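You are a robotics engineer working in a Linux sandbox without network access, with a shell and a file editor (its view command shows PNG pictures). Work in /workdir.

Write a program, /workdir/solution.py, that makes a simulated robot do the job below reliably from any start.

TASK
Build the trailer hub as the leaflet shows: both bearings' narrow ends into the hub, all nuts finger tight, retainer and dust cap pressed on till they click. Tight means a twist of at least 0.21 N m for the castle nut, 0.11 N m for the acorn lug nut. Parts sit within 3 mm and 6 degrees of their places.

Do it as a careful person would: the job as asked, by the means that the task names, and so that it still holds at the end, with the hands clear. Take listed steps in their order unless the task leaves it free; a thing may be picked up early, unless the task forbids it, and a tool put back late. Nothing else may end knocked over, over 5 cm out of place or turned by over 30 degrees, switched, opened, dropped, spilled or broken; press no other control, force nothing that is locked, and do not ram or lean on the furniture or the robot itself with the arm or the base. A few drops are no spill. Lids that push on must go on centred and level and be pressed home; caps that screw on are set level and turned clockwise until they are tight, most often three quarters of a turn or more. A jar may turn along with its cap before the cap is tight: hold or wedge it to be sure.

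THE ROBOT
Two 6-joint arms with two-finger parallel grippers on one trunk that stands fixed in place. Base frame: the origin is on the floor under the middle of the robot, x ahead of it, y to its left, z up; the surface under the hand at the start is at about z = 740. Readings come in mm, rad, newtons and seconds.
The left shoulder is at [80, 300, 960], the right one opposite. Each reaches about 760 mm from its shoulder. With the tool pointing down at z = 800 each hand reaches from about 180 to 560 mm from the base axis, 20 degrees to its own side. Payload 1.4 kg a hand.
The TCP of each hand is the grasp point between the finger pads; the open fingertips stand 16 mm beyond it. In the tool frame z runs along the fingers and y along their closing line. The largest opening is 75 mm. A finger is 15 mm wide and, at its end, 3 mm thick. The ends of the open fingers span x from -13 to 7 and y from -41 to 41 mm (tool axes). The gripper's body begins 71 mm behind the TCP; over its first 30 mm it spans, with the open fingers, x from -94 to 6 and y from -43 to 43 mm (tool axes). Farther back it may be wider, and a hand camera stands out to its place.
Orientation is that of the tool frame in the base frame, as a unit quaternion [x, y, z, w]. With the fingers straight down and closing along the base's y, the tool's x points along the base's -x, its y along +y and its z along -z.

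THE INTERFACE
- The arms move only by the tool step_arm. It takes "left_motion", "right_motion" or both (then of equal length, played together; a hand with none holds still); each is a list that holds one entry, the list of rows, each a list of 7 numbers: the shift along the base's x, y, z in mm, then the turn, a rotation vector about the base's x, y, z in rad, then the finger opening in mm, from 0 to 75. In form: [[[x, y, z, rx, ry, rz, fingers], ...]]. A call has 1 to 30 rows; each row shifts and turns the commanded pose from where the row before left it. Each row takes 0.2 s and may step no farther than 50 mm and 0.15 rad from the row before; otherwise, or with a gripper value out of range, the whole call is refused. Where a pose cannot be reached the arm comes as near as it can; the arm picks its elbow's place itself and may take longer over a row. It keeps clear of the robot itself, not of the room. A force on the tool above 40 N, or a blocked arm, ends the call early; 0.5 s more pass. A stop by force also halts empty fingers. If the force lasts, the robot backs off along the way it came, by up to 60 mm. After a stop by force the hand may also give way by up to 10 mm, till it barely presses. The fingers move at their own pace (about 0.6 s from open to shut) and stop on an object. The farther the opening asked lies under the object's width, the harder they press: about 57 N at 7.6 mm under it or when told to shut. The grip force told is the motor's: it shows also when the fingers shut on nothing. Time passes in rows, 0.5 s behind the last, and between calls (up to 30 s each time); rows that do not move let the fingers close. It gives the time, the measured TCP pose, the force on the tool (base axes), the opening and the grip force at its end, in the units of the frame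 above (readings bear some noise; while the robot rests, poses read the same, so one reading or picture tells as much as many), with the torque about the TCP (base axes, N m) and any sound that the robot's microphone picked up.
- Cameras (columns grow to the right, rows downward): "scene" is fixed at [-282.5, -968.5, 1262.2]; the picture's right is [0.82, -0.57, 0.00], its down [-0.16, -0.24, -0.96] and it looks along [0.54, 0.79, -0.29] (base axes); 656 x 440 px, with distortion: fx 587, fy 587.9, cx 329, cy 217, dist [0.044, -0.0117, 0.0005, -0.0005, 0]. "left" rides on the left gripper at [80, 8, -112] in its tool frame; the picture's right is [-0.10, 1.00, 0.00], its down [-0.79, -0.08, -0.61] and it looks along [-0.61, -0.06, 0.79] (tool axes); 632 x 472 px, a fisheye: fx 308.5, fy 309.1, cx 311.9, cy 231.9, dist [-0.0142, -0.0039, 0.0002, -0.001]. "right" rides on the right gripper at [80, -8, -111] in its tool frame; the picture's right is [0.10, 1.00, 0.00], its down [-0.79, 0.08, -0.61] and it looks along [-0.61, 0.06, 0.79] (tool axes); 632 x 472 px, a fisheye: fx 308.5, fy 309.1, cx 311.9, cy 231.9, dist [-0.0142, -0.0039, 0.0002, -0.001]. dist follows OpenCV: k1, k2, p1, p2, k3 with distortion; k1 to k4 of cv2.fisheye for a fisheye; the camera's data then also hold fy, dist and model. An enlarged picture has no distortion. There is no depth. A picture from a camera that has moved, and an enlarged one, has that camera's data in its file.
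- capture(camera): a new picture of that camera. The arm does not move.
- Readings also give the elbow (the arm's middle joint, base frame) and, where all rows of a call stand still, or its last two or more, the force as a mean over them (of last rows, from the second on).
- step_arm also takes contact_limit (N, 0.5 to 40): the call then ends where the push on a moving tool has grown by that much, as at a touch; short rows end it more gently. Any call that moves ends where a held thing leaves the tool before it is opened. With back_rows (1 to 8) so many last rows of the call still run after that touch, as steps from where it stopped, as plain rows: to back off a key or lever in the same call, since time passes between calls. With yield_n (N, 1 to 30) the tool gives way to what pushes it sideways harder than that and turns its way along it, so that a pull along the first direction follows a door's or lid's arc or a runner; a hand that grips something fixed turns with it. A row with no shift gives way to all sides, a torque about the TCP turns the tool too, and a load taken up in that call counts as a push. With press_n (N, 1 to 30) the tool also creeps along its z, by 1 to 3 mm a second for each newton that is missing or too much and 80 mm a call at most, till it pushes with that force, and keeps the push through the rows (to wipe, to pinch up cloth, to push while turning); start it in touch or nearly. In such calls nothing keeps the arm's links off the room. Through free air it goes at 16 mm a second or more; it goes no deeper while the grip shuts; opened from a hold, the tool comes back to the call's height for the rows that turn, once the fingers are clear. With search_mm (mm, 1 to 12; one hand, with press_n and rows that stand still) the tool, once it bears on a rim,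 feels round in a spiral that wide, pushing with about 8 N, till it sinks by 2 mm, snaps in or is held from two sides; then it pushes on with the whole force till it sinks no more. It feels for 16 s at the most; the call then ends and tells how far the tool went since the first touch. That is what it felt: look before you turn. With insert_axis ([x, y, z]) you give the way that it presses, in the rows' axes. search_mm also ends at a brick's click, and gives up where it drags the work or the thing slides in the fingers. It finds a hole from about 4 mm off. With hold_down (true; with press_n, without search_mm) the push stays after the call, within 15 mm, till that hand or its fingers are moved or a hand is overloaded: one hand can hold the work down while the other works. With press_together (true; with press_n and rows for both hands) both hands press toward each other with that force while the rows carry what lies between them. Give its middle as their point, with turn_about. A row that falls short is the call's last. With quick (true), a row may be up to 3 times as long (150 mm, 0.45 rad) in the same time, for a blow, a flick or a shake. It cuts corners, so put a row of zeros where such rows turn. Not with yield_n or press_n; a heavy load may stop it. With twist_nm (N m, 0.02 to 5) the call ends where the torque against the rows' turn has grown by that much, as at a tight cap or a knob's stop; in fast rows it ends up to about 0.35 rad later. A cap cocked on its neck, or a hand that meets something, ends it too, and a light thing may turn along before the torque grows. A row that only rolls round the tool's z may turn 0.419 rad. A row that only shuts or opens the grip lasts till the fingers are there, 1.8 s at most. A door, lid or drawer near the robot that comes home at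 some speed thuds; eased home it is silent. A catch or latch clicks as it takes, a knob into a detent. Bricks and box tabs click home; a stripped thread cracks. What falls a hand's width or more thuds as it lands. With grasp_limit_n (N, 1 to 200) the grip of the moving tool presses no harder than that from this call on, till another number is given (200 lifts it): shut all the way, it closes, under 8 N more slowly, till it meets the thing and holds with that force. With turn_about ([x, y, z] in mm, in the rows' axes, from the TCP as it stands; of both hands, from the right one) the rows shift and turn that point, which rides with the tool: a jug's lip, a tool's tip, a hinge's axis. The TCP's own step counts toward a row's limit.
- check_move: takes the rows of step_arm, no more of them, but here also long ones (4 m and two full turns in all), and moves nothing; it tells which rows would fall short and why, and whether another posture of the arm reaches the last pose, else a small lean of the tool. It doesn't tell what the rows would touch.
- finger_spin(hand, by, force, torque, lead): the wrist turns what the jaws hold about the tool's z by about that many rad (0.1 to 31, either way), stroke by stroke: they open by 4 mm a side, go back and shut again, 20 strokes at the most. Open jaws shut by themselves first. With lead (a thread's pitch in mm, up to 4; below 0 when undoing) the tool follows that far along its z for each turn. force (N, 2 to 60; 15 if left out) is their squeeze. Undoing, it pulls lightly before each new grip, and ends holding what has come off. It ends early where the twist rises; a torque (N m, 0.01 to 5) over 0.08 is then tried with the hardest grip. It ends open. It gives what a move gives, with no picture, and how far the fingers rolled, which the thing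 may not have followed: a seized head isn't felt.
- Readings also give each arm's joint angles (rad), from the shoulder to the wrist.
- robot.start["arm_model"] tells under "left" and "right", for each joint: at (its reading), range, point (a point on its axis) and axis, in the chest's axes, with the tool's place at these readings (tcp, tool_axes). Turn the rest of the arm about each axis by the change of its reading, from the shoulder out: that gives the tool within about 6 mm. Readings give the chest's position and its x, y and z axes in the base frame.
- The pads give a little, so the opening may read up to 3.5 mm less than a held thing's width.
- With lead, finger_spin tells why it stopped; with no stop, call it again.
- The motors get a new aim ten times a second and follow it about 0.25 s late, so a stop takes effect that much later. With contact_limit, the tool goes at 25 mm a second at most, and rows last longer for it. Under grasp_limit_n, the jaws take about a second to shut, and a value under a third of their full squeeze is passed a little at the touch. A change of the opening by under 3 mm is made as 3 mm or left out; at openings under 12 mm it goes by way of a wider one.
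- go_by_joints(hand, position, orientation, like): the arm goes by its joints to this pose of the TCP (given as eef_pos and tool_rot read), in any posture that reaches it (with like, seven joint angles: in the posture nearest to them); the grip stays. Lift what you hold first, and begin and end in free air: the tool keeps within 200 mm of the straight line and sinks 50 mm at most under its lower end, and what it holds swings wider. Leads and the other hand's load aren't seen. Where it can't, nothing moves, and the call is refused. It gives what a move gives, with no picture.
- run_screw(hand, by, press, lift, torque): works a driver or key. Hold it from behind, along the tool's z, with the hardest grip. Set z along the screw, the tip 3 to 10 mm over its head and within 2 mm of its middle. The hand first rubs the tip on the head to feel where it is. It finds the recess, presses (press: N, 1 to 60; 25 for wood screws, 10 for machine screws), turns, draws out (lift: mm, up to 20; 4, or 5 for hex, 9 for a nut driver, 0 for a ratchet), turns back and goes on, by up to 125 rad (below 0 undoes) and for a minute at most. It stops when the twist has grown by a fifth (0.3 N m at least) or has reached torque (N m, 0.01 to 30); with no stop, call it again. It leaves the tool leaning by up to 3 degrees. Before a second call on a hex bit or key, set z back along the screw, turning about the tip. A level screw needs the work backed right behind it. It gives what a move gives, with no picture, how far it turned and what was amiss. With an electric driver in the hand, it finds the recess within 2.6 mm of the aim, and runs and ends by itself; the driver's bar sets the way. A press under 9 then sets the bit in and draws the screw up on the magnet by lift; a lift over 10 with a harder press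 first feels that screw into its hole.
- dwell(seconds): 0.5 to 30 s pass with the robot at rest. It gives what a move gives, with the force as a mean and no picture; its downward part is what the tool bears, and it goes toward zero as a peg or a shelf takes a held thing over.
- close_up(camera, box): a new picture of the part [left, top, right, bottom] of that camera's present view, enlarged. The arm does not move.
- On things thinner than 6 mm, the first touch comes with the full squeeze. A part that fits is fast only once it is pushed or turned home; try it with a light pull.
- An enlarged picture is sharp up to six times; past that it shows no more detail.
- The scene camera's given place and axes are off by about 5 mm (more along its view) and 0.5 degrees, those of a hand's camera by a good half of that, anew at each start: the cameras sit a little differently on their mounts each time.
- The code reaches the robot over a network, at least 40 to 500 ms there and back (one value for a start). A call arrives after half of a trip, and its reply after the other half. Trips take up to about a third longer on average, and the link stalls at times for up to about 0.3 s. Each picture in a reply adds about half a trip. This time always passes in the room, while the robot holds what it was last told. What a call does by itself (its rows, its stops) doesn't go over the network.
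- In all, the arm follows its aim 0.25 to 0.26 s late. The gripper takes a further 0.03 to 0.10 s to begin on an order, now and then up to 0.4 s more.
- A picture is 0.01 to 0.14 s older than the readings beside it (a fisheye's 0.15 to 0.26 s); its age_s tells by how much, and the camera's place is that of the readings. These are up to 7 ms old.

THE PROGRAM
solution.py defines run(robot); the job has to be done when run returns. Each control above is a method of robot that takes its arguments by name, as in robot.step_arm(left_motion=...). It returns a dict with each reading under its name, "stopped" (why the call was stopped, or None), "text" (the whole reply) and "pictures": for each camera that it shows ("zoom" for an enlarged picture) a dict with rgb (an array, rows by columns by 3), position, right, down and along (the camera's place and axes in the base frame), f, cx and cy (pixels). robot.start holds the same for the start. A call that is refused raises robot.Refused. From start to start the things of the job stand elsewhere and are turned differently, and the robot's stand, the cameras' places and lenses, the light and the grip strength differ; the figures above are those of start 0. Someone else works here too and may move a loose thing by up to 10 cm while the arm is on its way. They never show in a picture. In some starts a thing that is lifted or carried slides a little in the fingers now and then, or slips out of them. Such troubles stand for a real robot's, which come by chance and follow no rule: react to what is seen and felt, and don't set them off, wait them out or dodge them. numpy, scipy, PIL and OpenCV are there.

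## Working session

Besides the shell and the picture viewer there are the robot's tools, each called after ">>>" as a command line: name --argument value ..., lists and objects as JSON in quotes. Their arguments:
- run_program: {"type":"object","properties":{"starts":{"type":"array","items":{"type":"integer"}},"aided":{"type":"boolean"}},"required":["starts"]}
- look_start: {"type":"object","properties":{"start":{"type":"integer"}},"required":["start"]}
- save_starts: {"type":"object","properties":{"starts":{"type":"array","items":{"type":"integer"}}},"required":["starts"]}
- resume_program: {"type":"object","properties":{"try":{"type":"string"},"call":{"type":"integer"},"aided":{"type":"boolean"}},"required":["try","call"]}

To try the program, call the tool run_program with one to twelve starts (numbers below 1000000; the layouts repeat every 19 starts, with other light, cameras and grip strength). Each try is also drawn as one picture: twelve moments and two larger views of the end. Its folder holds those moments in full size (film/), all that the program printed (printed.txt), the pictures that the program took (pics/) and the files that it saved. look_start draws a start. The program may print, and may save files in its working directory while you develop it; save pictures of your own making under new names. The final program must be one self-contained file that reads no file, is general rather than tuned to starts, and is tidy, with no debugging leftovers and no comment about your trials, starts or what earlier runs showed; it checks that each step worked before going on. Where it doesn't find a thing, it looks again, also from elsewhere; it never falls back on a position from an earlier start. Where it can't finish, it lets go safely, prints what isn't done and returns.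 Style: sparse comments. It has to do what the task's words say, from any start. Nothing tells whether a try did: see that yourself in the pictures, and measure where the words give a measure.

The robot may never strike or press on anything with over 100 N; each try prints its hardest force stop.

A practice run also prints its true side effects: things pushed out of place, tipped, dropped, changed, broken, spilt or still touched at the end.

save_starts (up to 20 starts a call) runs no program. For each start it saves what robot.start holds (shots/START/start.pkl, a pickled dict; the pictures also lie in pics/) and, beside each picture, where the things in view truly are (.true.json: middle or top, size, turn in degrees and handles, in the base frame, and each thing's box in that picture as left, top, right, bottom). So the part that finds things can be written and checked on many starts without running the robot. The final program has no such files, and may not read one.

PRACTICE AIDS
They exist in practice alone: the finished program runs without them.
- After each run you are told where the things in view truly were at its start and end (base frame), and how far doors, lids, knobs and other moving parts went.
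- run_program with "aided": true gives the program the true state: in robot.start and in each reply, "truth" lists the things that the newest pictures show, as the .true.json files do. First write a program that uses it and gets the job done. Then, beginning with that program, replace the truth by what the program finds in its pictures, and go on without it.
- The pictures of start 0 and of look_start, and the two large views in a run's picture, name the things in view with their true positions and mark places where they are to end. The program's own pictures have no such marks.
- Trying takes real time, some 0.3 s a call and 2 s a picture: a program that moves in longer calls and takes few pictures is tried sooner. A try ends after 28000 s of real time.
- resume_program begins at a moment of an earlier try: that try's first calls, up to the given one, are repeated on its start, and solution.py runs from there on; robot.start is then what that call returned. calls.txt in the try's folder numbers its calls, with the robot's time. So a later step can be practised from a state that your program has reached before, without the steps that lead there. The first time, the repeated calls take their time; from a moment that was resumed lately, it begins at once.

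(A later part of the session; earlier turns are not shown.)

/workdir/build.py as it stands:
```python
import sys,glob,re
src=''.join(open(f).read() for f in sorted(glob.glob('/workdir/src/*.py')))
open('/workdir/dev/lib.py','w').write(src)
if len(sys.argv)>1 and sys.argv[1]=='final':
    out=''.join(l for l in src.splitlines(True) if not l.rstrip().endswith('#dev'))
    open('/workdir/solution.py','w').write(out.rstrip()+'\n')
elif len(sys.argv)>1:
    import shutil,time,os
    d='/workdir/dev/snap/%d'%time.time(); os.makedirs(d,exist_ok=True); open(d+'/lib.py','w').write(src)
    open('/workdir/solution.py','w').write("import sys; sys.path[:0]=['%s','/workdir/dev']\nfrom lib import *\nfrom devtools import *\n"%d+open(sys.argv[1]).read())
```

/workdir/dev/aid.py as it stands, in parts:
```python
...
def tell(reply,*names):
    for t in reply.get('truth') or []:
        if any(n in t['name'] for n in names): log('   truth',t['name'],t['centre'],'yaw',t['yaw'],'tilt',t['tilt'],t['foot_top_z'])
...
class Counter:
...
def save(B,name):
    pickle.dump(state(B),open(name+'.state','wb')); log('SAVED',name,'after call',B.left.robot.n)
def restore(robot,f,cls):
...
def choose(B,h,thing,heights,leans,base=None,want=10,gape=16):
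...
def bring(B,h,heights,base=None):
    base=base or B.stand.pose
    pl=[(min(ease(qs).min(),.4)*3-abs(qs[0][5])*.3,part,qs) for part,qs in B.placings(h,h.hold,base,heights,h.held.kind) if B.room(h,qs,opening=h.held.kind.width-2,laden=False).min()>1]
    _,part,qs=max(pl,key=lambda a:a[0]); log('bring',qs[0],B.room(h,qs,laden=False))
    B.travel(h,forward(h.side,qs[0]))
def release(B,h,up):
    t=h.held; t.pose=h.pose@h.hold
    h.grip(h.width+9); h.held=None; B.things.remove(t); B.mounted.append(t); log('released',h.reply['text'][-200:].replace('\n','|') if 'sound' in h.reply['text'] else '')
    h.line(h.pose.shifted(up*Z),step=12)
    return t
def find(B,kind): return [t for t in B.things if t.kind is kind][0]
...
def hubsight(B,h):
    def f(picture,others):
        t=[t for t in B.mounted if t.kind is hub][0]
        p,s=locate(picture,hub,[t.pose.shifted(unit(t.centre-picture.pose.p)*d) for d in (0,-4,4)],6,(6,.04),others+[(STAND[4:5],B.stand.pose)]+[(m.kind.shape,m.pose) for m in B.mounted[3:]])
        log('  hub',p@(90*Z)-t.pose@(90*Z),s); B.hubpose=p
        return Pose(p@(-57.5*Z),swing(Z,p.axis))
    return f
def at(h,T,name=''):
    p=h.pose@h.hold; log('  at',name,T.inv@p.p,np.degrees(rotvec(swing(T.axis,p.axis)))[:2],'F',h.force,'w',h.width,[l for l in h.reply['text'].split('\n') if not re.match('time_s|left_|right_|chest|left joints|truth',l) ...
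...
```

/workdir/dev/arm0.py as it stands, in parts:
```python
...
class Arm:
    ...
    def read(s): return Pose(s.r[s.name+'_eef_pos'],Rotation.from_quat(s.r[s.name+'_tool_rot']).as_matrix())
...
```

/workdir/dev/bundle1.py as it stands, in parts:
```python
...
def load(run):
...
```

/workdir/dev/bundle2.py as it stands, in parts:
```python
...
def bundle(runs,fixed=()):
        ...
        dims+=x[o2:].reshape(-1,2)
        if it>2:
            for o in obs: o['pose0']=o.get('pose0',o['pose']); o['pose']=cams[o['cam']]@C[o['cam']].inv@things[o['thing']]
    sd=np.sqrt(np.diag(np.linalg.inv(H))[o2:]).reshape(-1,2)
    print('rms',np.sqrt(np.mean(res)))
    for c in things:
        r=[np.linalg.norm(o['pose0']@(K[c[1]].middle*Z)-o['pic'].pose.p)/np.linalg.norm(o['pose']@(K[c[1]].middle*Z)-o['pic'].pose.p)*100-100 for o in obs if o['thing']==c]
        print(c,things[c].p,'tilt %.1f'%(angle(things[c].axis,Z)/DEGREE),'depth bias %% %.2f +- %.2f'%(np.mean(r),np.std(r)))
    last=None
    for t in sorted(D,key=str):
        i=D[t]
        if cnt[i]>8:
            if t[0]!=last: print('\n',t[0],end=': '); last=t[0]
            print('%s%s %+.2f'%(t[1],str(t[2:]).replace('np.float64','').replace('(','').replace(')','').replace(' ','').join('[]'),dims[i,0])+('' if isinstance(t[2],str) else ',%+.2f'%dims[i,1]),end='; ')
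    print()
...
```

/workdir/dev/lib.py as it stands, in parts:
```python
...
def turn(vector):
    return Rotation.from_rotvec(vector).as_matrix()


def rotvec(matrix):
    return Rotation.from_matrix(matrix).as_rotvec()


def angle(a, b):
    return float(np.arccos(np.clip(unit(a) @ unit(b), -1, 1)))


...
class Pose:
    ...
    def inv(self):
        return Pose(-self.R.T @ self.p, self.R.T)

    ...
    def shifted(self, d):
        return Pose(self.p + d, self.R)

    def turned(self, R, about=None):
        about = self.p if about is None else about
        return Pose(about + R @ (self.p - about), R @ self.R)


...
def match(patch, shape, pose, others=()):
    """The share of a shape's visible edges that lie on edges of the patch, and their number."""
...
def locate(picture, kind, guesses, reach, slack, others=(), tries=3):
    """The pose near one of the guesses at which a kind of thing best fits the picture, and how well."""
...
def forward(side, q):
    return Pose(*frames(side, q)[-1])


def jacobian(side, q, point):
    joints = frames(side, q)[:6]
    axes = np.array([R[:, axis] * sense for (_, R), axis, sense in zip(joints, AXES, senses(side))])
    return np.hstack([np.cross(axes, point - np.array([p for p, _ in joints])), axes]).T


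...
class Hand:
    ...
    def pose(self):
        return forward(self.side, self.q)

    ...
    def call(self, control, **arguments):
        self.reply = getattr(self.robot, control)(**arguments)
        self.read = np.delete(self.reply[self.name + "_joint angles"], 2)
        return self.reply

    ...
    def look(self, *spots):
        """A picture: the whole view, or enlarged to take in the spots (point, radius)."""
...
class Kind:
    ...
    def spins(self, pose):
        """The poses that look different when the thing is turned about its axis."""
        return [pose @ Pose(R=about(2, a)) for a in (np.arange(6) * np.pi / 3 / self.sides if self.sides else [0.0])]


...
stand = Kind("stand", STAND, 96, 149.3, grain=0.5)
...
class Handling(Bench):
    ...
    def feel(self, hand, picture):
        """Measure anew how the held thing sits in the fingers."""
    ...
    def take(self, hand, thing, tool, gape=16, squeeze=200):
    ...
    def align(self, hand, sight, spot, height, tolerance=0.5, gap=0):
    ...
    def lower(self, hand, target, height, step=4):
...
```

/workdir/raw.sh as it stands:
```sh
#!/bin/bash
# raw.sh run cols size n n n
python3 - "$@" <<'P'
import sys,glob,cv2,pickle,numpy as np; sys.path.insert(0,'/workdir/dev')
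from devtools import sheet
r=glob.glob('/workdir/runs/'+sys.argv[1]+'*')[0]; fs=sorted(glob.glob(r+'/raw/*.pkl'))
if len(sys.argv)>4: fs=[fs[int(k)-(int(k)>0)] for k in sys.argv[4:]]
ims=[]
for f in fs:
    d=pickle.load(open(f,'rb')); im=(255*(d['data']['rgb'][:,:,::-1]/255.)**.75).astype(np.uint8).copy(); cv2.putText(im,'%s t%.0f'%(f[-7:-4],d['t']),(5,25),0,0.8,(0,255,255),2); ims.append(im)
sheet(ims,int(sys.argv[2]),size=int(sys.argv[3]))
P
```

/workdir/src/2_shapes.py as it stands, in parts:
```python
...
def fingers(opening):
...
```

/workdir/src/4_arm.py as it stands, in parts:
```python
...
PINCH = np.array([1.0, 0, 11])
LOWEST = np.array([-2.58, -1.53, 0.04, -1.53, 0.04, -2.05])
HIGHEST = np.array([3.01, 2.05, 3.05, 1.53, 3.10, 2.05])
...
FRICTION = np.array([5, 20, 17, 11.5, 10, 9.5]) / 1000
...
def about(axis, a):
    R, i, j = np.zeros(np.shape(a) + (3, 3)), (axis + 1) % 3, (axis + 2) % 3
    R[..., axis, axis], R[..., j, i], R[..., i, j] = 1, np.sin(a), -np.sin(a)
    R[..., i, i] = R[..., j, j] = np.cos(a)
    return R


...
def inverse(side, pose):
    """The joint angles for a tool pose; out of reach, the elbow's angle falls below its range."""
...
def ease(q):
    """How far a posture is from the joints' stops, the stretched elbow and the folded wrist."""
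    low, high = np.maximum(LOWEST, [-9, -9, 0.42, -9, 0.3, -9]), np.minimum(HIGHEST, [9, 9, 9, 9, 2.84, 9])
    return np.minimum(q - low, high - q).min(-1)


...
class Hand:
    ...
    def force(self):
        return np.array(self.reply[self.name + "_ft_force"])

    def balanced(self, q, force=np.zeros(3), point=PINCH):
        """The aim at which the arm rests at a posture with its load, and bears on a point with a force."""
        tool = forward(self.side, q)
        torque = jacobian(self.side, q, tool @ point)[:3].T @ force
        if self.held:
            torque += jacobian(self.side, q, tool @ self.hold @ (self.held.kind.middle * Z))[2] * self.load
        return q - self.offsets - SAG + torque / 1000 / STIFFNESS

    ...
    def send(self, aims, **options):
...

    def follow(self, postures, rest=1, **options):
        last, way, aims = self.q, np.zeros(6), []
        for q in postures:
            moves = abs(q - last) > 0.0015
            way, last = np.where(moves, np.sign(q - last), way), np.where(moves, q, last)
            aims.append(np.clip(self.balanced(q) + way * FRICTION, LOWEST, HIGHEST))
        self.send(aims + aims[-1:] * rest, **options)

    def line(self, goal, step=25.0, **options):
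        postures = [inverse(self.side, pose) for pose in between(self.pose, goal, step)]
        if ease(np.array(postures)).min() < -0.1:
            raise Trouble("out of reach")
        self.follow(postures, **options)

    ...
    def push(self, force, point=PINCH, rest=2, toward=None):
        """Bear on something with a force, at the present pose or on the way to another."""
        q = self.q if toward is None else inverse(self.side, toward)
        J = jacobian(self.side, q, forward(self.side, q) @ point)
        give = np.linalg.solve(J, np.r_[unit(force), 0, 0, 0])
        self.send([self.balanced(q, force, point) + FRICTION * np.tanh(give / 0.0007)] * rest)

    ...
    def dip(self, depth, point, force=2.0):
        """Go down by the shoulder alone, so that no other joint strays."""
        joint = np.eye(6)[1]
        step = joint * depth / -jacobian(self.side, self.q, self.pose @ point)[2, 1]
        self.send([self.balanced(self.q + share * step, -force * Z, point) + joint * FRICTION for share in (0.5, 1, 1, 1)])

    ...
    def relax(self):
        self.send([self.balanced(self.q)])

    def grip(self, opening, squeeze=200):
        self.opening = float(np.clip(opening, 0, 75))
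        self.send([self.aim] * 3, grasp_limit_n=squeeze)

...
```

View /tmp/m.png

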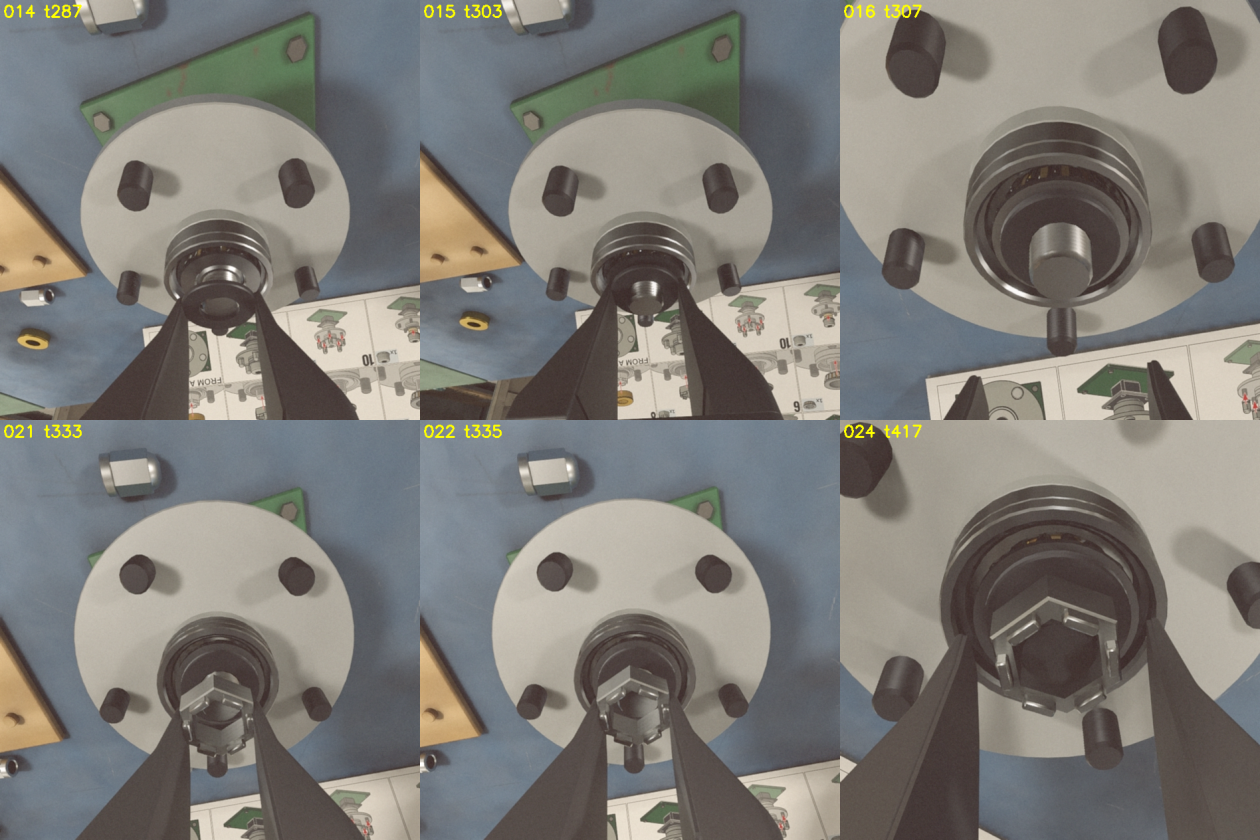

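```bash
cd /workdir && cat > dev/x10.py <<'E'
from aid import *
def txt(h): return [l for l in h.reply['text'].split('\n') if not re.match('time_s|left_[egj]|left_tool|right_|chest|left joints|truth',l)]
def run(robot):
    robot=Counter(robot); B=restore(robot,'/workdir/runs/034_start2/castleon.state',Handling); h=B.left
    T=B.stand.pose; h.opening=43
    for k in range(4):
        h.call('finger_spin',hand='left',by=6.28,force=15,torque=0.3,lead=1.5); log(txt(h),h.pose.p,h.read[5]); tell(h.reply,'castle','wheel hub','washer')
        h.look((T@(145*Z),45)); tell(vars(h),'castle')
        if abs(h.reply['fingers rolled'] if 'fingers rolled' in h.reply else 6)<5: break
    log(list(h.reply))
E
python3 build.py dev/x10.py
```

```text
(no output)
```

>>> resume_program --try "034_start2" --call 211 --aided true

```text
start 2: the program ran to its end; ended at 440 s after 2 calls; force stops 0; side effects: wj spindle washer is still touched; wj castle nut is still touched; picture: runs/035_start2/film.png
truly, at the start (base frame, mm): hub grease seal middle [244.0, 370.0, 745.0], turned -85.0 degrees; tapered hub bearing middle [337.0, -32.0, 757.0], turned -138.0 degrees; alloy wheel hub middle [392.0, 498.0, 777.0], turned 173.0 degrees; tapered hub bearing middle [266.0, -113.0, 757.0], turned -94.0 degrees; spindle washer middle [350.0, -130.0, 759.0], turned -94.0 degrees; castle nut middle [294.0, 305.0, 748.0], turned 57.0 degrees; nut retainer middle [568.0, -88.0, 747.0], turned 147.0 degrees; hub dust cap middle [252.0, 497.0, 758.0], turned 118.0 degrees; acorn lug nut middle [307.0, 225.0, 750.0], turned 170.0 degrees; acorn lug nut middle [437.0, -206.0, 750.0], turned 149.0 degrees; acorn lug nut middle [486.0, -3.0, 750.0], turned -9.0 degrees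; acorn lug nut middle [235.0, 125.0, 750.0], turned -42.0 degrees; acorn lug nut middle [533.0, 172.0, 750.0], turned 120.0 degrees; hub parts board middle [347.0, -44.0, 749.0], turned -94.0 degrees; leaflet middle [707.0, 279.0, 873.0], turned -93.0 degrees
truly, at the end (base frame, mm): alloy wheel hub middle [400.0, 250.0, 834.0], turned 110.0 degrees; tapered hub bearing middle [400.0, 250.0, 864.0], turned -27.0 degrees; spindle washer middle [399.0, 250.0, 872.0], turned -55.0 degrees; castle nut middle [400.0, 250.0, 884.0], turned -101.0 degrees; nut retainer middle [568.0, -88.0, 747.0], turned 147.0 degrees; hub dust cap middle [252.0, 497.0, 758.0], turned 118.0 degrees; acorn lug nut middle [307.0, 225.0, 750.0], turned 170.0 degrees; acorn lug nut middle [437.0, -206.0, 750.0], turned 149.0 degrees; acorn lug nut middle [486.0, -3.0, 750.0], turned -9.0 degrees; acorn lug nut middle [235.0, 125.0, 750.0], turned -42.0 degrees; acorn lug nut middle [533.0, 172.0, 750.0], turned 120.0 degrees; leaflet middle [707.0, 279.0, 873.0], turned -93.0 degrees; hub parts board middle [347.0, -44.0, 749.0], turned -94.0 degrees
```

```bash
cd /workdir && cat runs/035_start2/log.txt | cut -c1-600; ls runs/035_start2; cat runs/035_start2/printed.txt | head -5
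```

```text
 439.2 ['left_ft_force: [1.7, -1.2, 0.4]', 'left_mean force: [2.08, -1.07, 0.46]', 'left_ft_torque: [-0.02, -0.12, -0.01]', 'fingers rolled: 2.618', 'strokes: 2', 'stopped: the grip shut on nothing'] [405.58 242.48 892.66] 1.46
 439.2    truth alloy wheel hub [400.0, 250.0, 834.0] yaw 110.00 tilt 0 [797.0, 872.0]
 439.2    truth spindle washer [399.0, 250.0, 872.0] yaw -55.00 tilt 0 [871.0, 874.0]
 439.2    truth castle nut [400.0, 250.0, 884.0] yaw -101.00 tilt 0 [876.0, 893.0]
 439.2    truth castle nut [400.0, 250.0, 884.0] yaw -101.00 tilt 0 [876.0, 893.0]
 439.2 ['stopped', 'text', 'time_s', 'left_eef_pos', 'left_tool_rot', 'left_ft_force', 'left_mean force', 'left_ft_torque', 'left_gripper_width', 'left_gripper_force', 'left_joint angles', 'left_elbow', 'right_eef_pos', 'right_tool_rot', 'right_ft_force', 'right_mean force', 'right_ft_torque', 'right_gripper_width', 'right_gripper_force', 'right_joint angles', 'right_elbow', 'chest position', 'chest axes', 'fingers rolled', 'strokes', 'truth', 'pictures']
calls.txt
film
film.png
log.txt
pics
printed.txt
raw
solution.py
```

```bash
cd /workdir && python3 - <<'E'
s=open('src/4_arm.py').read()
s=s.replace('''    def follow(self, postures, rest=1, **options):
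        last, way, aims = self.q, np.zeros(6), []
        for q in postures:
            moves = abs(q - last) > 0.0015
            way, last = np.where(moves, np.sign(q - last), way), np.where(moves, q, last)
            aims.append(np.clip(self.balanced(q) + way * FRICTION, LOWEST, HIGHEST))''','''    def follow(self, postures, rest=1, force=np.zeros(3), **options):
        last, way, aims = self.q, np.zeros(6), []
        for q in postures:
            moves = abs(q - last) > 0.0015
            way, last = np.where(moves, np.sign(q - last), way), np.where(moves, q, last)
            aims.append(np.clip(self.balanced(q, force) + way * FRICTION, LOWEST, HIGHEST))''')
open('src/4_arm.py','w').write(s)
E
cat > dev/x10.py <<'E'
from aid import *
def txt(h): return [l for l in h.reply['text'].split('\n') if not re.match('time_s|left_[egj]|left_tool|left_mean|right_|chest|left joints|truth',l)]
def arc(h,centre,a,dz=0,start=None):
    start=start or h.pose; n=int(abs(a)/.13)+1
    return [inverse(h.side,start.turned(about(2,a*k/n),centre).shifted(dz*k/n*Z)) for k in range(1,n+1)]
def yaw(R): return math.atan2(R[1,0],R[0,0])
def spin(B,h,t,n,D,gape,tw,names):
    k=t.kind; G=h.hold.inv
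    for s in range(n):
        c=h.pose@h.hold.p; R0=h.pose.R; stopped=False
        qs=arc(h,c,-D,-1.5*D/6.28); log('ease',ease(np.array(qs)).min())
        try: h.follow(qs,rest=1,force=-2*Z,twist_nm=tw)
        except Trouble as e: stopped=True
        log('stroke',s,np.degrees(rotvec(h.pose.R@R0.T)),h.pose@h.hold.p-c,'w',h.width,txt(h)); tell(h.reply,*names)
        t.pose=h.pose@h.hold
        if stopped: return True
        h.relax(); h.opening=k.width+gape; h.send([h.aim]*2,grasp_limit_n=200); held=h.held; h.held=None
        t.pose=Pose(t.pose.p,about(2,yaw(t.pose.R)+D)); g=t.pose@G
        h.follow(arc(h,t.pose.p,D,0,g.turned(about(2,-D),t.pose.p)),rest=2)
        p,sc=locate(h.look((t.centre,k.span+15)),k,k.spins(t.pose),6,(3,.02),[(fingers(h.width),h.pose)])
        p=min((p@Pose(R=about(2,j*np.pi/3)) for j in range(6)),key=lambda a:angle(a.R[:,0],t.pose.R[:,0]))
        log('  back: nut in tool',h.pose.inv@p.p-G.inv.p,np.degrees(yaw(p.R)-yaw((h.pose@G.inv).R)),sc); tell(vars(h),*names)
        t.pose=Pose(p.p,about(2,yaw(p.R))); g=t.pose@G
        if np.linalg.norm(g.p-h.pose.p)>2: h.line(g,rest=2)
        h.grip(0,15); h.held=t; h.hold=h.pose.inv@t.pose; h.hold.p[1]=0; log('  grip w',h.width,h.reply['left_gripper_force'])
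def run(robot):
    robot=Counter(robot); B=restore(robot,'/workdir/runs/034_start2/castleabove.state',Handling); h=B.left
    spot=(B.stand.pose@(110*Z),85); s0=hubsight(B,h); sight=lambda p,o:s0(p,o).shifted([1.1,0,0])
    h.line(h.pose.turned(about(2,1.05),h.pose@h.hold.p),rest=2)
    T=B.align(h,sight,spot,149,.7,3); pt=h.hold.p
    h.dip(3+9,pt); at(h,T,'dip'); tell(h.reply,'castle')
    h.dip(4,pt); at(h,T,'dip'); tell(h.reply,'castle')
    h.grip(0,15); t=h.held
    spin(B,h,t,16,2*np.pi/3,20,.15,['castle'])
    h.look((t.centre,45)); tell(vars(h),'castle'); save(B,'castletight')
E
python3 build.py dev/x10.py
```

```text
(no output)
```

>>> resume_program --try "034_start2" --call 200 --aided true

```text
start 2: the program ran to its end; ended at 539 s after 98 calls; force stops 0; side effects: wj castle nut is still touched; picture: runs/036_start2/film.png
truly, at the start (base frame, mm): hub grease seal middle [244.0, 370.0, 745.0], turned -85.0 degrees; tapered hub bearing middle [337.0, -32.0, 757.0], turned -138.0 degrees; alloy wheel hub middle [392.0, 498.0, 777.0], turned 173.0 degrees; tapered hub bearing middle [266.0, -113.0, 757.0], turned -94.0 degrees; spindle washer middle [350.0, -130.0, 759.0], turned -94.0 degrees; castle nut middle [294.0, 305.0, 748.0], turned 57.0 degrees; nut retainer middle [568.0, -88.0, 747.0], turned 147.0 degrees; hub dust cap middle [252.0, 497.0, 758.0], turned 118.0 degrees; acorn lug nut middle [307.0, 225.0, 750.0], turned 170.0 degrees; acorn lug nut middle [437.0, -206.0, 750.0], turned 149.0 degrees; acorn lug nut middle [486.0, -3.0, 750.0], turned -9.0 degrees; acorn lug nut middle [235.0, 125.0, 750.0], turned -42.0 degrees; acorn lug nut middle [533.0, 172.0, 750.0], turned 120.0 degrees; hub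 parts board middle [347.0, -44.0, 749.0], turned -94.0 degrees; leaflet middle [707.0, 279.0, 873.0], turned -93.0 degrees
truly, at the end (base frame, mm): alloy wheel hub middle [399.0, 250.0, 834.0], turned 110.0 degrees; tapered hub bearing middle [400.0, 250.0, 864.0], turned -34.0 degrees; spindle washer middle [399.0, 250.0, 872.0], turned -110.0 degrees; castle nut middle [400.0, 250.0, 882.0], turned 58.0 degrees; nut retainer middle [568.0, -88.0, 747.0], turned 147.0 degrees; hub dust cap middle [252.0, 497.0, 758.0], turned 118.0 degrees; acorn lug nut middle [307.0, 225.0, 750.0], turned 170.0 degrees; acorn lug nut middle [437.0, -206.0, 750.0], turned 149.0 degrees; acorn lug nut middle [486.0, -3.0, 750.0], turned -9.0 degrees; acorn lug nut middle [235.0, 125.0, 750.0], turned -42.0 degrees; acorn lug nut middle [533.0, 172.0, 750.0], turned 120.0 degrees; leaflet middle [707.0, 279.0, 873.0], turned -93.0 degrees; hub parts board middle [347.0, -44.0, 749.0], turned -94.0 degrees
```

```bash
cd /workdir && grep -v "settle\|travel\|ease\|feel\|hub \[" runs/036_start2/log.txt | sed 's/left_ft_//g; s/truth castle nut//; s/  */ /g' | awk '/back:/{b=1} {if (b==2) {b=0; next}; if (b==1) b=2; print}' | cut -c1-230
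```

```text
 331.5 align [-0.05 0.78 5.95] 3.23
 334.4 align [ 1.16 3.06 -0.92] 0.57
 338.5 align [-0.55 -0.22 0.63] 0.22
 340.5 at dip [ -0.22 0.01 146.42] [0.09 1.3 ] F [-1.1 0. 6.7] w 28.20 []
 340.5 [399.0, 248.0, 895.0] yaw 51.00 tilt 1 [887.0, 904.0]
 342.0 at dip [ -0.09 0. 145.98] [0.1 1.53] F [-2.1 -0.5 5.2] w 28.20 []
 342.0 [399.0, 248.0, 895.0] yaw 51.00 tilt 2 [887.0, 904.0]
 348.4 stroke 0 [ 0.07 -0.47 -119.22] [ 1.82 -1. -5.54] w 28.80 ['force: [3.0, -0.6, 0.7]', 'torque: [-0.03, -0.04, 0.05]']
 348.4 [400.0, 250.0, 888.0] yaw -68.00 tilt 0 [880.0, 896.0]
 355.0 back: nut in tool [-2.86 3.26 -1.23] 0.20 0.77
 359.4 grip w 28.50 13.80
 363.7 stroke 1 [ 0.03 -1.8 -119.33] [ 1.72 -5.19 -1.24] w 28.50 ['force: [2.5, -0.8, 3.2]', 'torque: [-0.08, 0.01, 0.07]']
 363.7 [400.0, 250.0, 887.0] yaw 174.00 tilt 0 [879.0, 895.0]
 370.4 back: nut in tool [-3.01 2.44 -2.07] 0.54 0.75
 374.7 grip w 28.50 14.00
 379.0 stroke 2 [ -0.04 -1.55 -119.16] [ 1.13 -3.76 -1.25] w 28.50 ['force: [2.9, -1.6, 2.2]', 'torque: [-0.05, -0.01, 0.08]']
 379.0 [400.0, 250.0, 886.0] yaw 55.00 tilt 0 [878.0, 895.0]
 385.7 back: nut in tool [-2.48 2.13 -2.78] 0.51 0.76
 390.0 grip w 28.50 12.50
 396.5 stroke 3 [ 0.02 -1.24 -119.16] [ 1.93 -3.61 -1.28] w 28.50 ['force: [2.1, 0.0, 3.0]', 'torque: [-0.05, -0.02, 0.06]']
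 396.5 [400.0, 250.0, 886.0] yaw -64.00 tilt 0 [878.0, 894.0]
 403.2 back: nut in tool [-2.16 1.99 -3.47] 0.56 0.78
 407.6 grip w 28.20 13.00
 413.8 stroke 4 [ -0.08 -1.42 -119.1 ] [ 0.98 -2.91 -1.25] w 28.50 ['force: [2.4, -0.3, 3.2]', 'torque: [-0.06, -0.05, 0.05]']
 413.8 [400.0, 250.0, 885.0] yaw 178.00 tilt 0 [877.0, 893.0]
 420.5 back: nut in tool [-2.23 1.44 -2.83] 0.41 0.76
 424.8 grip w 28.20 15.10
 429.7 stroke 5 [ 0.27 -1.06 -119.27] [ 1.73 -3.28 -1.43] w 28.50 ['force: [3.6, -1.4, 3.2]', 'torque: [-0.14, 0.3, 0.05]']
 429.7 [400.0, 250.0, 885.0] yaw 59.00 tilt 0 [877.0, 893.0]
 436.4 back: nut in tool [-2.62 2.18 -3.79] 0.15 0.76
 440.9 grip w 28.50 14.70
 445.2 stroke 6 [ 0.17 -1.15 -119.4 ] [ 1.49 -2.91 -0.58] w 28.50 ['force: [3.2, -1.9, 3.4]', 'torque: [-0.15, 0.13, 0.01]']
 445.2 [400.0, 250.0, 884.0] yaw -60.00 tilt 0 [876.0, 892.0]
 451.9 back: nut in tool [-2.87 2.52 -2.78] 0.47 0.80
 456.3 grip w 28.50 14.60
 461.4 stroke 7 [ -0.36 -1.14 -119.05] [ 0.66 -3.41 -1.66] w 28.50 ['force: [2.7, 0.2, 3.0]', 'torque: [-0.04, 0.02, 0.06]']
 461.4 [400.0, 250.0, 884.0] yaw -179.00 tilt 0 [876.0, 892.0]
 468.1 back: nut in tool [-3.55 3.02 -4.55] 0.06 0.79
 472.4 grip w 28.50 12.50
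 476.7 stroke 8 [ -0.37 -1.33 -119. ] [ 1. -4.7 -1.85] w 28.50 ['force: [1.1, -1.6, 3.2]', 'torque: [-0.03, -0.06, 0.05]']
 476.7 [400.0, 250.0, 883.0] yaw 62.00 tilt 0 [875.0, 891.0]
 483.4 back: nut in tool [-6.34 2.37 -4.2 ] 0.25 0.78
 487.7 grip w 28.20 14.90
 492.4 stroke 9 [ 0.09 -1.28 -119. ] [ 1.6 -3.69 -0.69] w 28.50 ['force: [1.5, -1.0, 4.3]', 'torque: [-0.12, 0.0, 0.1]']
 492.4 [400.0, 250.0, 883.0] yaw -56.00 tilt 0 [875.0, 891.0]
 499.2 back: nut in tool [-3.27 1.7 -3.26] 0.11 0.77
 503.7 grip w 28.50 14.00
 509.6 stroke 10 [ 0.13 -1.62 -118.89] [ 1.72 -4.16 0.84] w 28.50 ['force: [3.5, -0.3, 4.9]', 'torque: [-0.17, 0.04, 0.07]']
 509.6 [400.0, 250.0, 882.0] yaw -175.00 tilt 0 [874.0, 890.0]
 516.4 back: nut in tool [-3.48 2.01 -2.33] 0.28 0.68
 520.8 grip w 28.50 14.90
 525.5 stroke 11 [ 0.33 -0.77 -118.02] [ 0.91 -2.55 -1.54] w 28.50 ['force: [2.1, -1.4, 3.6]', 'torque: [-0.08, -0.01, 0.16]']
 525.5 [400.0, 250.0, 882.0] yaw 68.00 tilt 0 [874.0, 890.0]
 532.2 back: nut in tool [-6.51 -0.44 -3.12] 0.29 0.66
 536.7 grip w 28.50 11.90
 538.2 stroke 12 [ 0.01 -0.22 -10.27] [ 0.93 -0.68 0.42] w 28.50 ['force: [-1.0, 1.0, 1.6]', 'torque: [-0.15, -0.13, -0.14]', 'stopped in row 3 (left hand): the torque grew by the amount asked; the commanded pose is now the measur
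 538.2 [400.0, 250.0, 882.0] yaw 58.00 tilt 0 [874.0, 890.0]
 538.2 [400.0, 250.0, 882.0] yaw 58.00 tilt 0 [874.0, 890.0]
 538.2 SAVED castletight after call 98
```

```bash
cd /workdir
python3 - <<'E'
s=open('dev/bundle2.py').read()
s=s.replace("    last=None\n","    pickle.dump({c:((C[c].p,C[c].R),sum(o['cam']==c for o in obs)) for c in C},open('/tmp/cams%s.pkl'%runs[0],'wb'))\n    last=None\n")
open('dev/bundle2.py','w').write(s)
E
python3 dev/bundle2.py 033 032 >/dev/null; cat > dev/kcal.py <<'E'
import sys; sys.path.insert(0,'/workdir/dev')
from bundle1 import *
data=[]
for k,run in enumerate(('033','032')):
    S,views,_=load(run); C=pickle.load(open(f'/tmp/cams{run}.pkl','rb'))
    for (r,i),(c,n) in C.items():
        if n<2 and run=='033': continue
        tool=Pose(*views[i]['tool']); mount=tool.inv@Pose(*views[i]['eye']); q=inverse(1,tool)
        data.append((k,q,Pose(*c),i))
print(len(data),mount.p, 'roll',np.degrees([d[1][5] for d in data]).round())
def mis(x,use):
    out=[]
    for k,q,c,i in data:
        W=Pose(x[12+6*k:15+6*k],turn(x[15+6*k:18+6*k]))
        t=forward(1,q); J=jacobian(1,q,t@[-30,0,-90])
        e=forward(1,q+x[:6]+x[24:30]*J[2]/300)@Pose(x[6:9],turn(x[9:12]))@mount; c=W@c
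        out.append(np.r_[(e@(200*Z)-c@(200*Z)),rotvec(e.R@c.R.T)*200])
    return np.r_[np.ravel(out),x*np.where(use,1e-3,1e4)]
for name,idx in (('offsets',[]),('+mount p',[6,7,8]),('+mount R',[6,7,8,9,10,11]),('+flex',[6,7,8,9,10,11,25,26,27,28,29]),('flex only',[25,26,27,28,29])):
    use=np.zeros(30,bool); use[1:6]=1; use[12:24]=1; use[idx]=1
    f=least_squares(mis,np.zeros(30),args=(use,),x_scale='jac'); x=f.x; r=f.fun[:-30].reshape(-1,6); sd=np.sqrt(np.diag(np.linalg.inv(f.jac.T@f.jac)))*r.std()
    print(name,'rms',r.std(0),'\n   off',x[:6]*1e3,'mount',x[6:9],'+-',sd[6:9],x[9:12]*1e3,'flex',x[24:]*1e3)
E
python3 dev/kcal.py
```

```text
39 [  78.56   11.2  -102.46] roll [  51. -115.  -29.  111.    7.  -89.  107.  -97.   -2. -108.   60.   51.  -39.  105. -107.   31. -101.   -7. -117.  -16.  -96.  -83.  102.   21.   61.   80. -110.   51. -115.  115.  -52.    1.  -59. -100.   96.    5.
  -48.   61.   54.]
offsets rms [1.17 1.25 0.59 0.92 0.89 1.22] 
   off [ -0.    13.36  24.29 -25.07  -2.72   0.43] mount [ 0. -0. -0.] +- [0. 0. 0.] [0.04 0.08 0.  ] flex [-0.    0.01 -0.   -0.01 -0.    0.  ]
+mount p rms [0.63 0.79 0.45 0.92 0.91 1.22] 
   off [ -0.    11.92  25.49 -24.2   -3.26  -1.33] mount [ 1.09 -0.36 -2.25] +- [0.18 0.15 0.69] [0.04 0.06 0.  ] flex [ 0.  0. -0. -0. -0.  0.]
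+mount R rms [0.63 0.79 0.43 0.54 0.68 1.2 ] 
   off [ -0.    13.8   24.84 -24.56  -3.9   76.45] mount [ 0.73  3.33 -2.44] +- [ 55.89 750.68   0.61] [ 2.88  4.62 79.95] flex [-0.  0. -0. -0. -0.  0.]
+flex rms [0.57 0.78 0.42 0.4  0.67 1.15] 
   off [ -0.    22.82  21.06 -25.22  -3.35  -9.6 ] mount [ 1.29 -0.5   0.51] +- [  7.94 711.92   0.87] [ 3.08  4.44 -5.87] flex [   0.      3.62   -1.11  -28.79  -41.43 2638.18]
flex only rms [0.96 1.26 0.59 0.88 0.85 1.18] 
   off [ -0.    25.71  19.72 -27.57  -1.94  -0.32] mount [ 0. -0. -0.] +- [0. 0. 0.] [0.04 0.08 0.  ] flex [  -0.      7.4    -4.81  -29.24  -20.28 2713.19]
```

```bash
cd /workdir && python3 - <<'E'
s=open('src/4_arm.py').read()
s=s.replace('''    def balanced(self, q, force=np.zeros(3), point=PINCH):
        """The aim at which the arm rests at a posture with its load, and bears on a point with a force."""
        tool = forward(self.side, q)
        torque = jacobian(self.side, q, tool @ point)[:3].T @ force''','''    def balanced(self, q, force=np.zeros(3), point=PINCH, twist=np.zeros(3)):
        """The aim at which the arm rests at a posture with its load, and bears on a point with a force and twist."""
        tool = forward(self.side, q)
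        torque = jacobian(self.side, q, tool @ point).T @ np.r_[force, 1000 * twist]''')
open('src/4_arm.py','w').write(s)
E
cat >> dev/aid.py <<'E'
def txt(h): return [l.replace('left_ft_','') for l in h.reply['text'].split('\n') if not re.match('time_s|left_[egj]|left_tool|left_mean|right_|chest|left joints|truth',l)]
def yaw(R): return math.atan2(R[1,0],R[0,0])
E
cat > dev/x11.py <<'E'
from aid import *
def pushon(B,h,sight,spot,mouth,depth,name):
    T=B.align(h,sight,spot,mouth,.7,3); pt=h.hold.p; tell(vars(h),name,'wheel hub')
    h.dip(3+depth,pt); at(h,T,'dip'); tell(h.reply,name); h.look((h.pose@pt,55))
    for f in (6,12,20,28):
        h.push(-f*Z,pt); at(h,T,'push %d'%f); tell(h.reply,name)
        if 'click' in h.reply['text']: break
    h.relax(); B.feel(h,h.look((h.pose@pt,55))); at(h,T,'seen'); tell(vars(h),name)
    t=release(B,h,50); h.look((T@(145*Z),55)); tell(vars(h),name)
def run(robot):
    robot=Counter(robot); B=restore(robot,'/workdir/runs/036_start2/castletight.state',Handling); h=B.left
    spot=(B.stand.pose@(110*Z),85); s0=hubsight(B,h); sight=lambda p,o:s0(p,o).shifted([.7,0,0]); t=h.held
    h.aim=h.read; h.grip(0,200); tell(h.reply,'castle'); R0=h.pose.R
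    for tw in (.15,.3,.45,.6):
        J=jacobian(1,h.q,h.pose@PINCH); give=np.linalg.solve(J,[0,0,0,0,0,-1.])
        h.send([h.balanced(h.q,twist=-tw*Z)+FRICTION*np.tanh(give/.05)]*3); log('twist',tw,np.degrees(rotvec(h.pose.R@R0.T)),h.width,txt(h)); tell(h.reply,'castle')
    h.relax(); h.adrift=True; release(B,h,50).pose=B.stand.pose@Pose(134.5*Z); h.look((t.centre,50)); tell(vars(h),'castle')
    t=find(B,retainer); B.take(h,t,choose(B,h,t,[170,140],[10,20,30,40,45],want=15))
    bring(B,h,[170,145]); save(B,'retainerabove')
    pushon(B,h,sight,spot,151.5,14,'retainer'); B.mounted[-1].pose=B.stand.pose@Pose(138*Z)
    t=find(B,cap); B.take(h,t,choose(B,h,t,[170,128],[10,20,30],want=15),squeeze=25)
    bring(B,h,[170,135]); save(B,'capabove'); T=B.align(h,sight,spot,153,2,3); B.lower(h,T,138)
    pushon(B,h,sight,spot,132,4,'cap'); B.mounted[-1].pose=B.stand.pose@Pose(128*Z)
    save(B,'capon')
E
python3 build.py dev/x11.py; tail -2 runs/036_start2/calls.txt
```

```text
297 538.2 s step_arm
298 538.4 s close_up
```

>>> resume_program --try "036_start2" --call 298 --aided true

```text
start 2: the program ran to its end; ended at 654 s after 89 calls; force stops 0; side effects: none; picture: runs/037_start2/film.png
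truly, at the start (base frame, mm): hub grease seal middle [244.0, 370.0, 745.0], turned -85.0 degrees; tapered hub bearing middle [337.0, -32.0, 757.0], turned -138.0 degrees; alloy wheel hub middle [392.0, 498.0, 777.0], turned 173.0 degrees; tapered hub bearing middle [266.0, -113.0, 757.0], turned -94.0 degrees; spindle washer middle [350.0, -130.0, 759.0], turned -94.0 degrees; castle nut middle [294.0, 305.0, 748.0], turned 57.0 degrees; nut retainer middle [568.0, -88.0, 747.0], turned 147.0 degrees; hub dust cap middle [252.0, 497.0, 758.0], turned 118.0 degrees; acorn lug nut middle [307.0, 225.0, 750.0], turned 170.0 degrees; acorn lug nut middle [437.0, -206.0, 750.0], turned 149.0 degrees; acorn lug nut middle [486.0, -3.0, 750.0], turned -9.0 degrees; acorn lug nut middle [235.0, 125.0, 750.0], turned -42.0 degrees; acorn lug nut middle [533.0, 172.0, 750.0], turned 120.0 degrees; hub parts board middle [347.0, -44.0, 749.0], turned -94.0 degrees; leaflet middle [707.0, 279.0, 873.0], turned -93.0 degrees
truly, at the end (base frame, mm): alloy wheel hub middle [399.0, 250.0, 834.0], turned 110.0 degrees; tapered hub bearing middle [400.0, 250.0, 864.0], turned -34.0 degrees; spindle washer middle [399.0, 250.0, 872.0], turned -110.0 degrees; castle nut middle [400.0, 250.0, 882.0], turned 58.0 degrees; hub dust cap middle [400.0, 248.0, 887.0], turned 67.0 degrees; acorn lug nut middle [307.0, 225.0, 750.0], turned 170.0 degrees; acorn lug nut middle [437.0, -206.0, 750.0], turned 149.0 degrees; acorn lug nut middle [486.0, -3.0, 750.0], turned -9.0 degrees; acorn lug nut middle [235.0, 125.0, 750.0], turned -42.0 degrees; acorn lug nut middle [533.0, 172.0, 750.0], turned 120.0 degrees; leaflet middle [707.0, 279.0, 873.0], turned -93.0 degrees; hub parts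 board middle [347.0, -44.0, 749.0], turned -94.0 degrees
```

```bash
cd /workdir && grep -v "settle\|travel\|ease\|truth alloy" runs/037_start2/log.txt | sed 's/left_ft_//g; s/truth//; s/  */ /g' | cut -c1-200
```

```text
 539.8 castle nut [400.0, 250.0, 882.0] yaw 58.00 tilt 0 [874.0, 890.0]
 541.1 twist 0.15 [ 0.12 0.05 -0.24] 27.80 ['force: [-2.0, 0.5, 0.7]', 'torque: [-0.16, -0.36, 0.04]']
 541.1 castle nut [400.0, 250.0, 882.0] yaw 58.00 tilt 0 [874.0, 890.0]
 542.4 twist 0.30 [ 0.12 0.17 -0.35] 27.80 ['force: [-3.8, 1.1, -0.8]', 'torque: [-0.22, -0.41, 0.05]']
 542.4 castle nut [400.0, 250.0, 882.0] yaw 58.00 tilt 0 [874.0, 890.0]
 543.7 twist 0.45 [ 0.11 0.17 -0.52] 27.80 ['force: [-2.7, 1.4, 0.6]', 'torque: [-0.26, -0.33, 0.11]']
 543.7 castle nut [400.0, 250.0, 882.0] yaw 58.00 tilt 0 [874.0, 890.0]
 545.0 twist 0.60 [ 0.1 0.28 -0.81] 27.80 ['force: [-2.4, 1.2, 0.9]', 'torque: [-0.14, -0.26, 0.24]']
 545.0 castle nut [400.0, 250.0, 882.0] yaw 58.00 tilt 0 [874.0, 890.0]
 549.6 castle nut [400.0, 250.0, 882.0] yaw 58.00 tilt 0 [874.0, 890.0]
 549.6 choose retainer (np.float64(40.0), array([ 9.95, 21.95, 34.93, 40. ], dtype=float32), array([0.69, 1.26, 0.81, 0.38, 1.64, 0.09]))
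 555.8 see retainer [ 3.9 -5.81 0.74] z 747.54 tilt 0.98 0.74
 557.7 see retainer [0.69 1.95 0.25] z 747.79 tilt 1.23 0.75
 564.7 gripped retainer w 38.70 53.40 miss [2.29 0.67 2.17] moved [-0.81 0.55 0.35]
 566.6 lifted w 38.70 [-0.2 1.1 -2.1]
 566.6 bring [ 0.16 -0.16 2.28 0.31 1.55 -0.03] [26.13 3.32]
 574.6 SAVED retainerabove after call 22
 574.6 feel retainer [-2.19 -0.11 1.77] [-0.2 -0.25 0.17] 0.80 w 38.70
 574.6 hub [ 4.33 -0.24 0.33] 0.86
 574.6 align [-2.83 -0.17 15.94] 0.36
 579.9 feel retainer [ 0. -0.03 -0. ] [ 0. -0.06 -0. ] 0.77 w 38.70
 579.9 hub [ 4.8 -0.58 0.41] 0.87
 579.9 align [-1.69 -0.27 0.81] 0.24
 586.1 feel retainer [-0.17 -0.03 0.29] [ 0.01 0.01 -0.01] 0.75 w 38.70
 586.1 hub [ 4.47 -1.29 0.17] 0.86
 586.1 align [-1.1 0.58 -2.45] 0.28
 592.1 feel retainer [ 0.09 0.02 -0.12] [ 0.01 0.03 -0.01] 0.78 w 38.70
 592.1 hub [ 4.54 -0.6 0.4 ] 0.87
 592.1 align [-0.94 -0.18 1.71] 0.34
 593.7 feel retainer [ 0.07 0.03 -0.17] [-0.03 -0.02 0.02] 0.74 w 38.70
 593.7 hub [ 4.69 -1.08 0.06] 0.87
 593.7 align [-1.19 0. 0.45] 0.15
 595.3 nut retainer [398.0, 250.0, 902.0] yaw 168.00 tilt 0 [894.0, 909.0]
 596.8 at dip [ 2.11 -0.1 139.07] [0.42 1.76] F [-0.7 0.5 5.8] w 38.70 []
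 596.8 nut retainer [400.0, 250.0, 887.0] yaw 169.00 tilt 4 [878.0, 895.0]
 598.2 at push 6 [ 2.11 -0.43 138.39] [0.49 1.63] F [-1.7 0.5 9.5] w 38.70 []
 598.2 nut retainer [400.0, 250.0, 886.0] yaw 169.00 tilt 4 [878.0, 895.0]
 599.3 at push 12 [ 2.79 0.19 137.31] [0.44 1.29] F [-4.6 0.9 19. ] w 38.70 []
 599.3 nut retainer [401.0, 250.0, 886.0] yaw 169.00 tilt 0 [879.0, 894.0]
 600.4 at push 20 [ -1.51 0.38 129.17] [0.57 1.85] F [-7.9 0.9 27.2] w 38.70 ['heard: snap']
 600.4 nut retainer [400.0, 250.0, 885.0] yaw 169.00 tilt 0 [878.0, 893.0]
 601.5 at push 28 [ -1.68 0.07 121.14] [0.51 1.11] F [-9.2 2.2 33.1] w 38.70 []
 601.5 nut retainer [400.0, 250.0, 885.0] yaw 169.00 tilt 0 [878.0, 893.0]
 603.0 feel retainer [-3.47 -0.14 -6.11] [ 0.17 1.06 -0.15] 0.79 w 38.70
 603.0 at seen [ 2.88 -0.02 138.12] [0.02 0.19] F [-3.6 -0.1 6.9] w 38.70 []
 603.0 nut retainer [400.0, 250.0, 885.0] yaw 169.00 tilt 0 [878.0, 893.0]
 606.6 nut retainer [400.0, 250.0, 885.0] yaw 169.00 tilt 0 [878.0, 892.0]
 606.6 choose dust cap (np.float64(10.0), array([10.39, 10.39, 10.39, 12.54], dtype=float32), array([-0.79, 0.36, 2.32, 0.29, 1.55, -0.13]))
 612.1 see dust cap [7.43 3.43 1.34] z 741.34 tilt 1.12 0.77
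 614.0 see dust cap [ 0.91 -0.79 -0.3 ] z 741.04 tilt 1.28 0.79
 619.3 gripped dust cap w 47.70 25.50 miss [-0.15 -0.05 -0.37] moved [-1.44 0.2 0.52]
 621.1 lifted w 47.70 [ 0. -0.3 -1.9]
 621.1 bring [ 0.17 0.29 1.63 1.04 1.57 -0.02] [31.46 3.66]
 626.3 SAVED capabove after call 63
 626.3 feel dust cap [-0.27 0.31 0.1 ] [-0.11 0.12 0.02] 0.62 w 47.70
 626.3 hub [ 2.08 -1.81 -0.47] 0.80
 626.3 align [-2.38 -0.44 13.12] 0.41
 631.6 feel dust cap [-0.08 0.05 0. ] [-0.09 -0.1 0.02] 0.66 w 47.70
 631.6 hub [ 2.33 -0.93 -0.07] 0.81
 631.6 align [-1.24 -1.48 -1.02] 0.22
 634.3 lower to 138 at [ 1.1 -0.22 152.86] F [-1.7 -1.8 13.6] w 47.70 None []
 634.3 feel dust cap [ 0.24 0.09 -0.09] [-0.25 0.63 0.04] 0.68 w 47.70
 634.3 hub [ 2.61 0.54 -1.54] 0.82
 634.3 align [-0.87 -1.5 19. ] 0.28
 641.9 feel dust cap [-0.48 -0.14 -1.02] [ 0.31 -1.95 -0.04] 0.70 w 47.40
 641.9 hub [2.89 0.08 0.05] 0.86
 641.9 align [-0.62 -0.16 -1.05] 0.34
 641.9 hub dust cap [400.0, 249.0, 890.0] yaw 68.00 tilt 0 [872.0, 908.0]
 644.0 at dip [ -0.87 -1.21 130.99] [0.36 0.78] F [-2.9 0.6 5. ] w 47.40 []
 644.0 hub dust cap [400.0, 249.0, 889.0] yaw 68.00 tilt 0 [871.0, 907.0]
 645.4 at push 6 [ -0.6 -1.25 130.98] [0.35 0.73] F [0.2 0.2 9.5] w 47.40 []
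 645.4 hub dust cap [400.0, 249.0, 889.0] yaw 68.00 tilt 0 [871.0, 907.0]
 646.5 at push 12 [ -1.01 -1.14 130.42] [0.48 0.82] F [ 1.3 -0.2 16.9] w 47.40 []
 646.5 hub dust cap [400.0, 249.0, 889.0] yaw 68.00 tilt 0 [870.0, 907.0]
 647.5 at push 20 [ -0.76 -0.46 125. ] [1.11 0.71] F [ 0.5 -0.7 21.4] w 47.40 []
 647.5 hub dust cap [400.0, 249.0, 888.0] yaw 67.00 tilt 1 [870.0, 907.0]
 648.6 at push 28 [ -3.79 1.02 119.77] [2.06 1.58] F [ 1.5 -2.2 29.5] w 47.40 []
 648.6 hub dust cap [400.0, 249.0, 888.0] yaw 67.00 tilt 2 [869.0, 907.0]
 649.7 feel dust cap [-0.59 -0.03 -4.27] [-0.08 -0.09 0.01] 0.69 w 47.40
 649.7 at seen [ -0.73 -1.75 130.93] [2.32 0.22] F [-1.3 0. 4.2] w 47.40 []
 649.7 hub dust cap [400.0, 249.0, 888.0] yaw 67.00 tilt 2 [869.0, 907.0]
 653.5 hub dust cap [400.0, 248.0, 887.0] yaw 67.00 tilt 4 [866.0, 908.0]
 653.5 SAVED capon after call 89
```

```bash
cd /workdir && ls runs/037_start2/raw | wc -l; ./raw.sh 037 4 330 1 5 6 7 8 -4 -3 -1
```

```text
20
```

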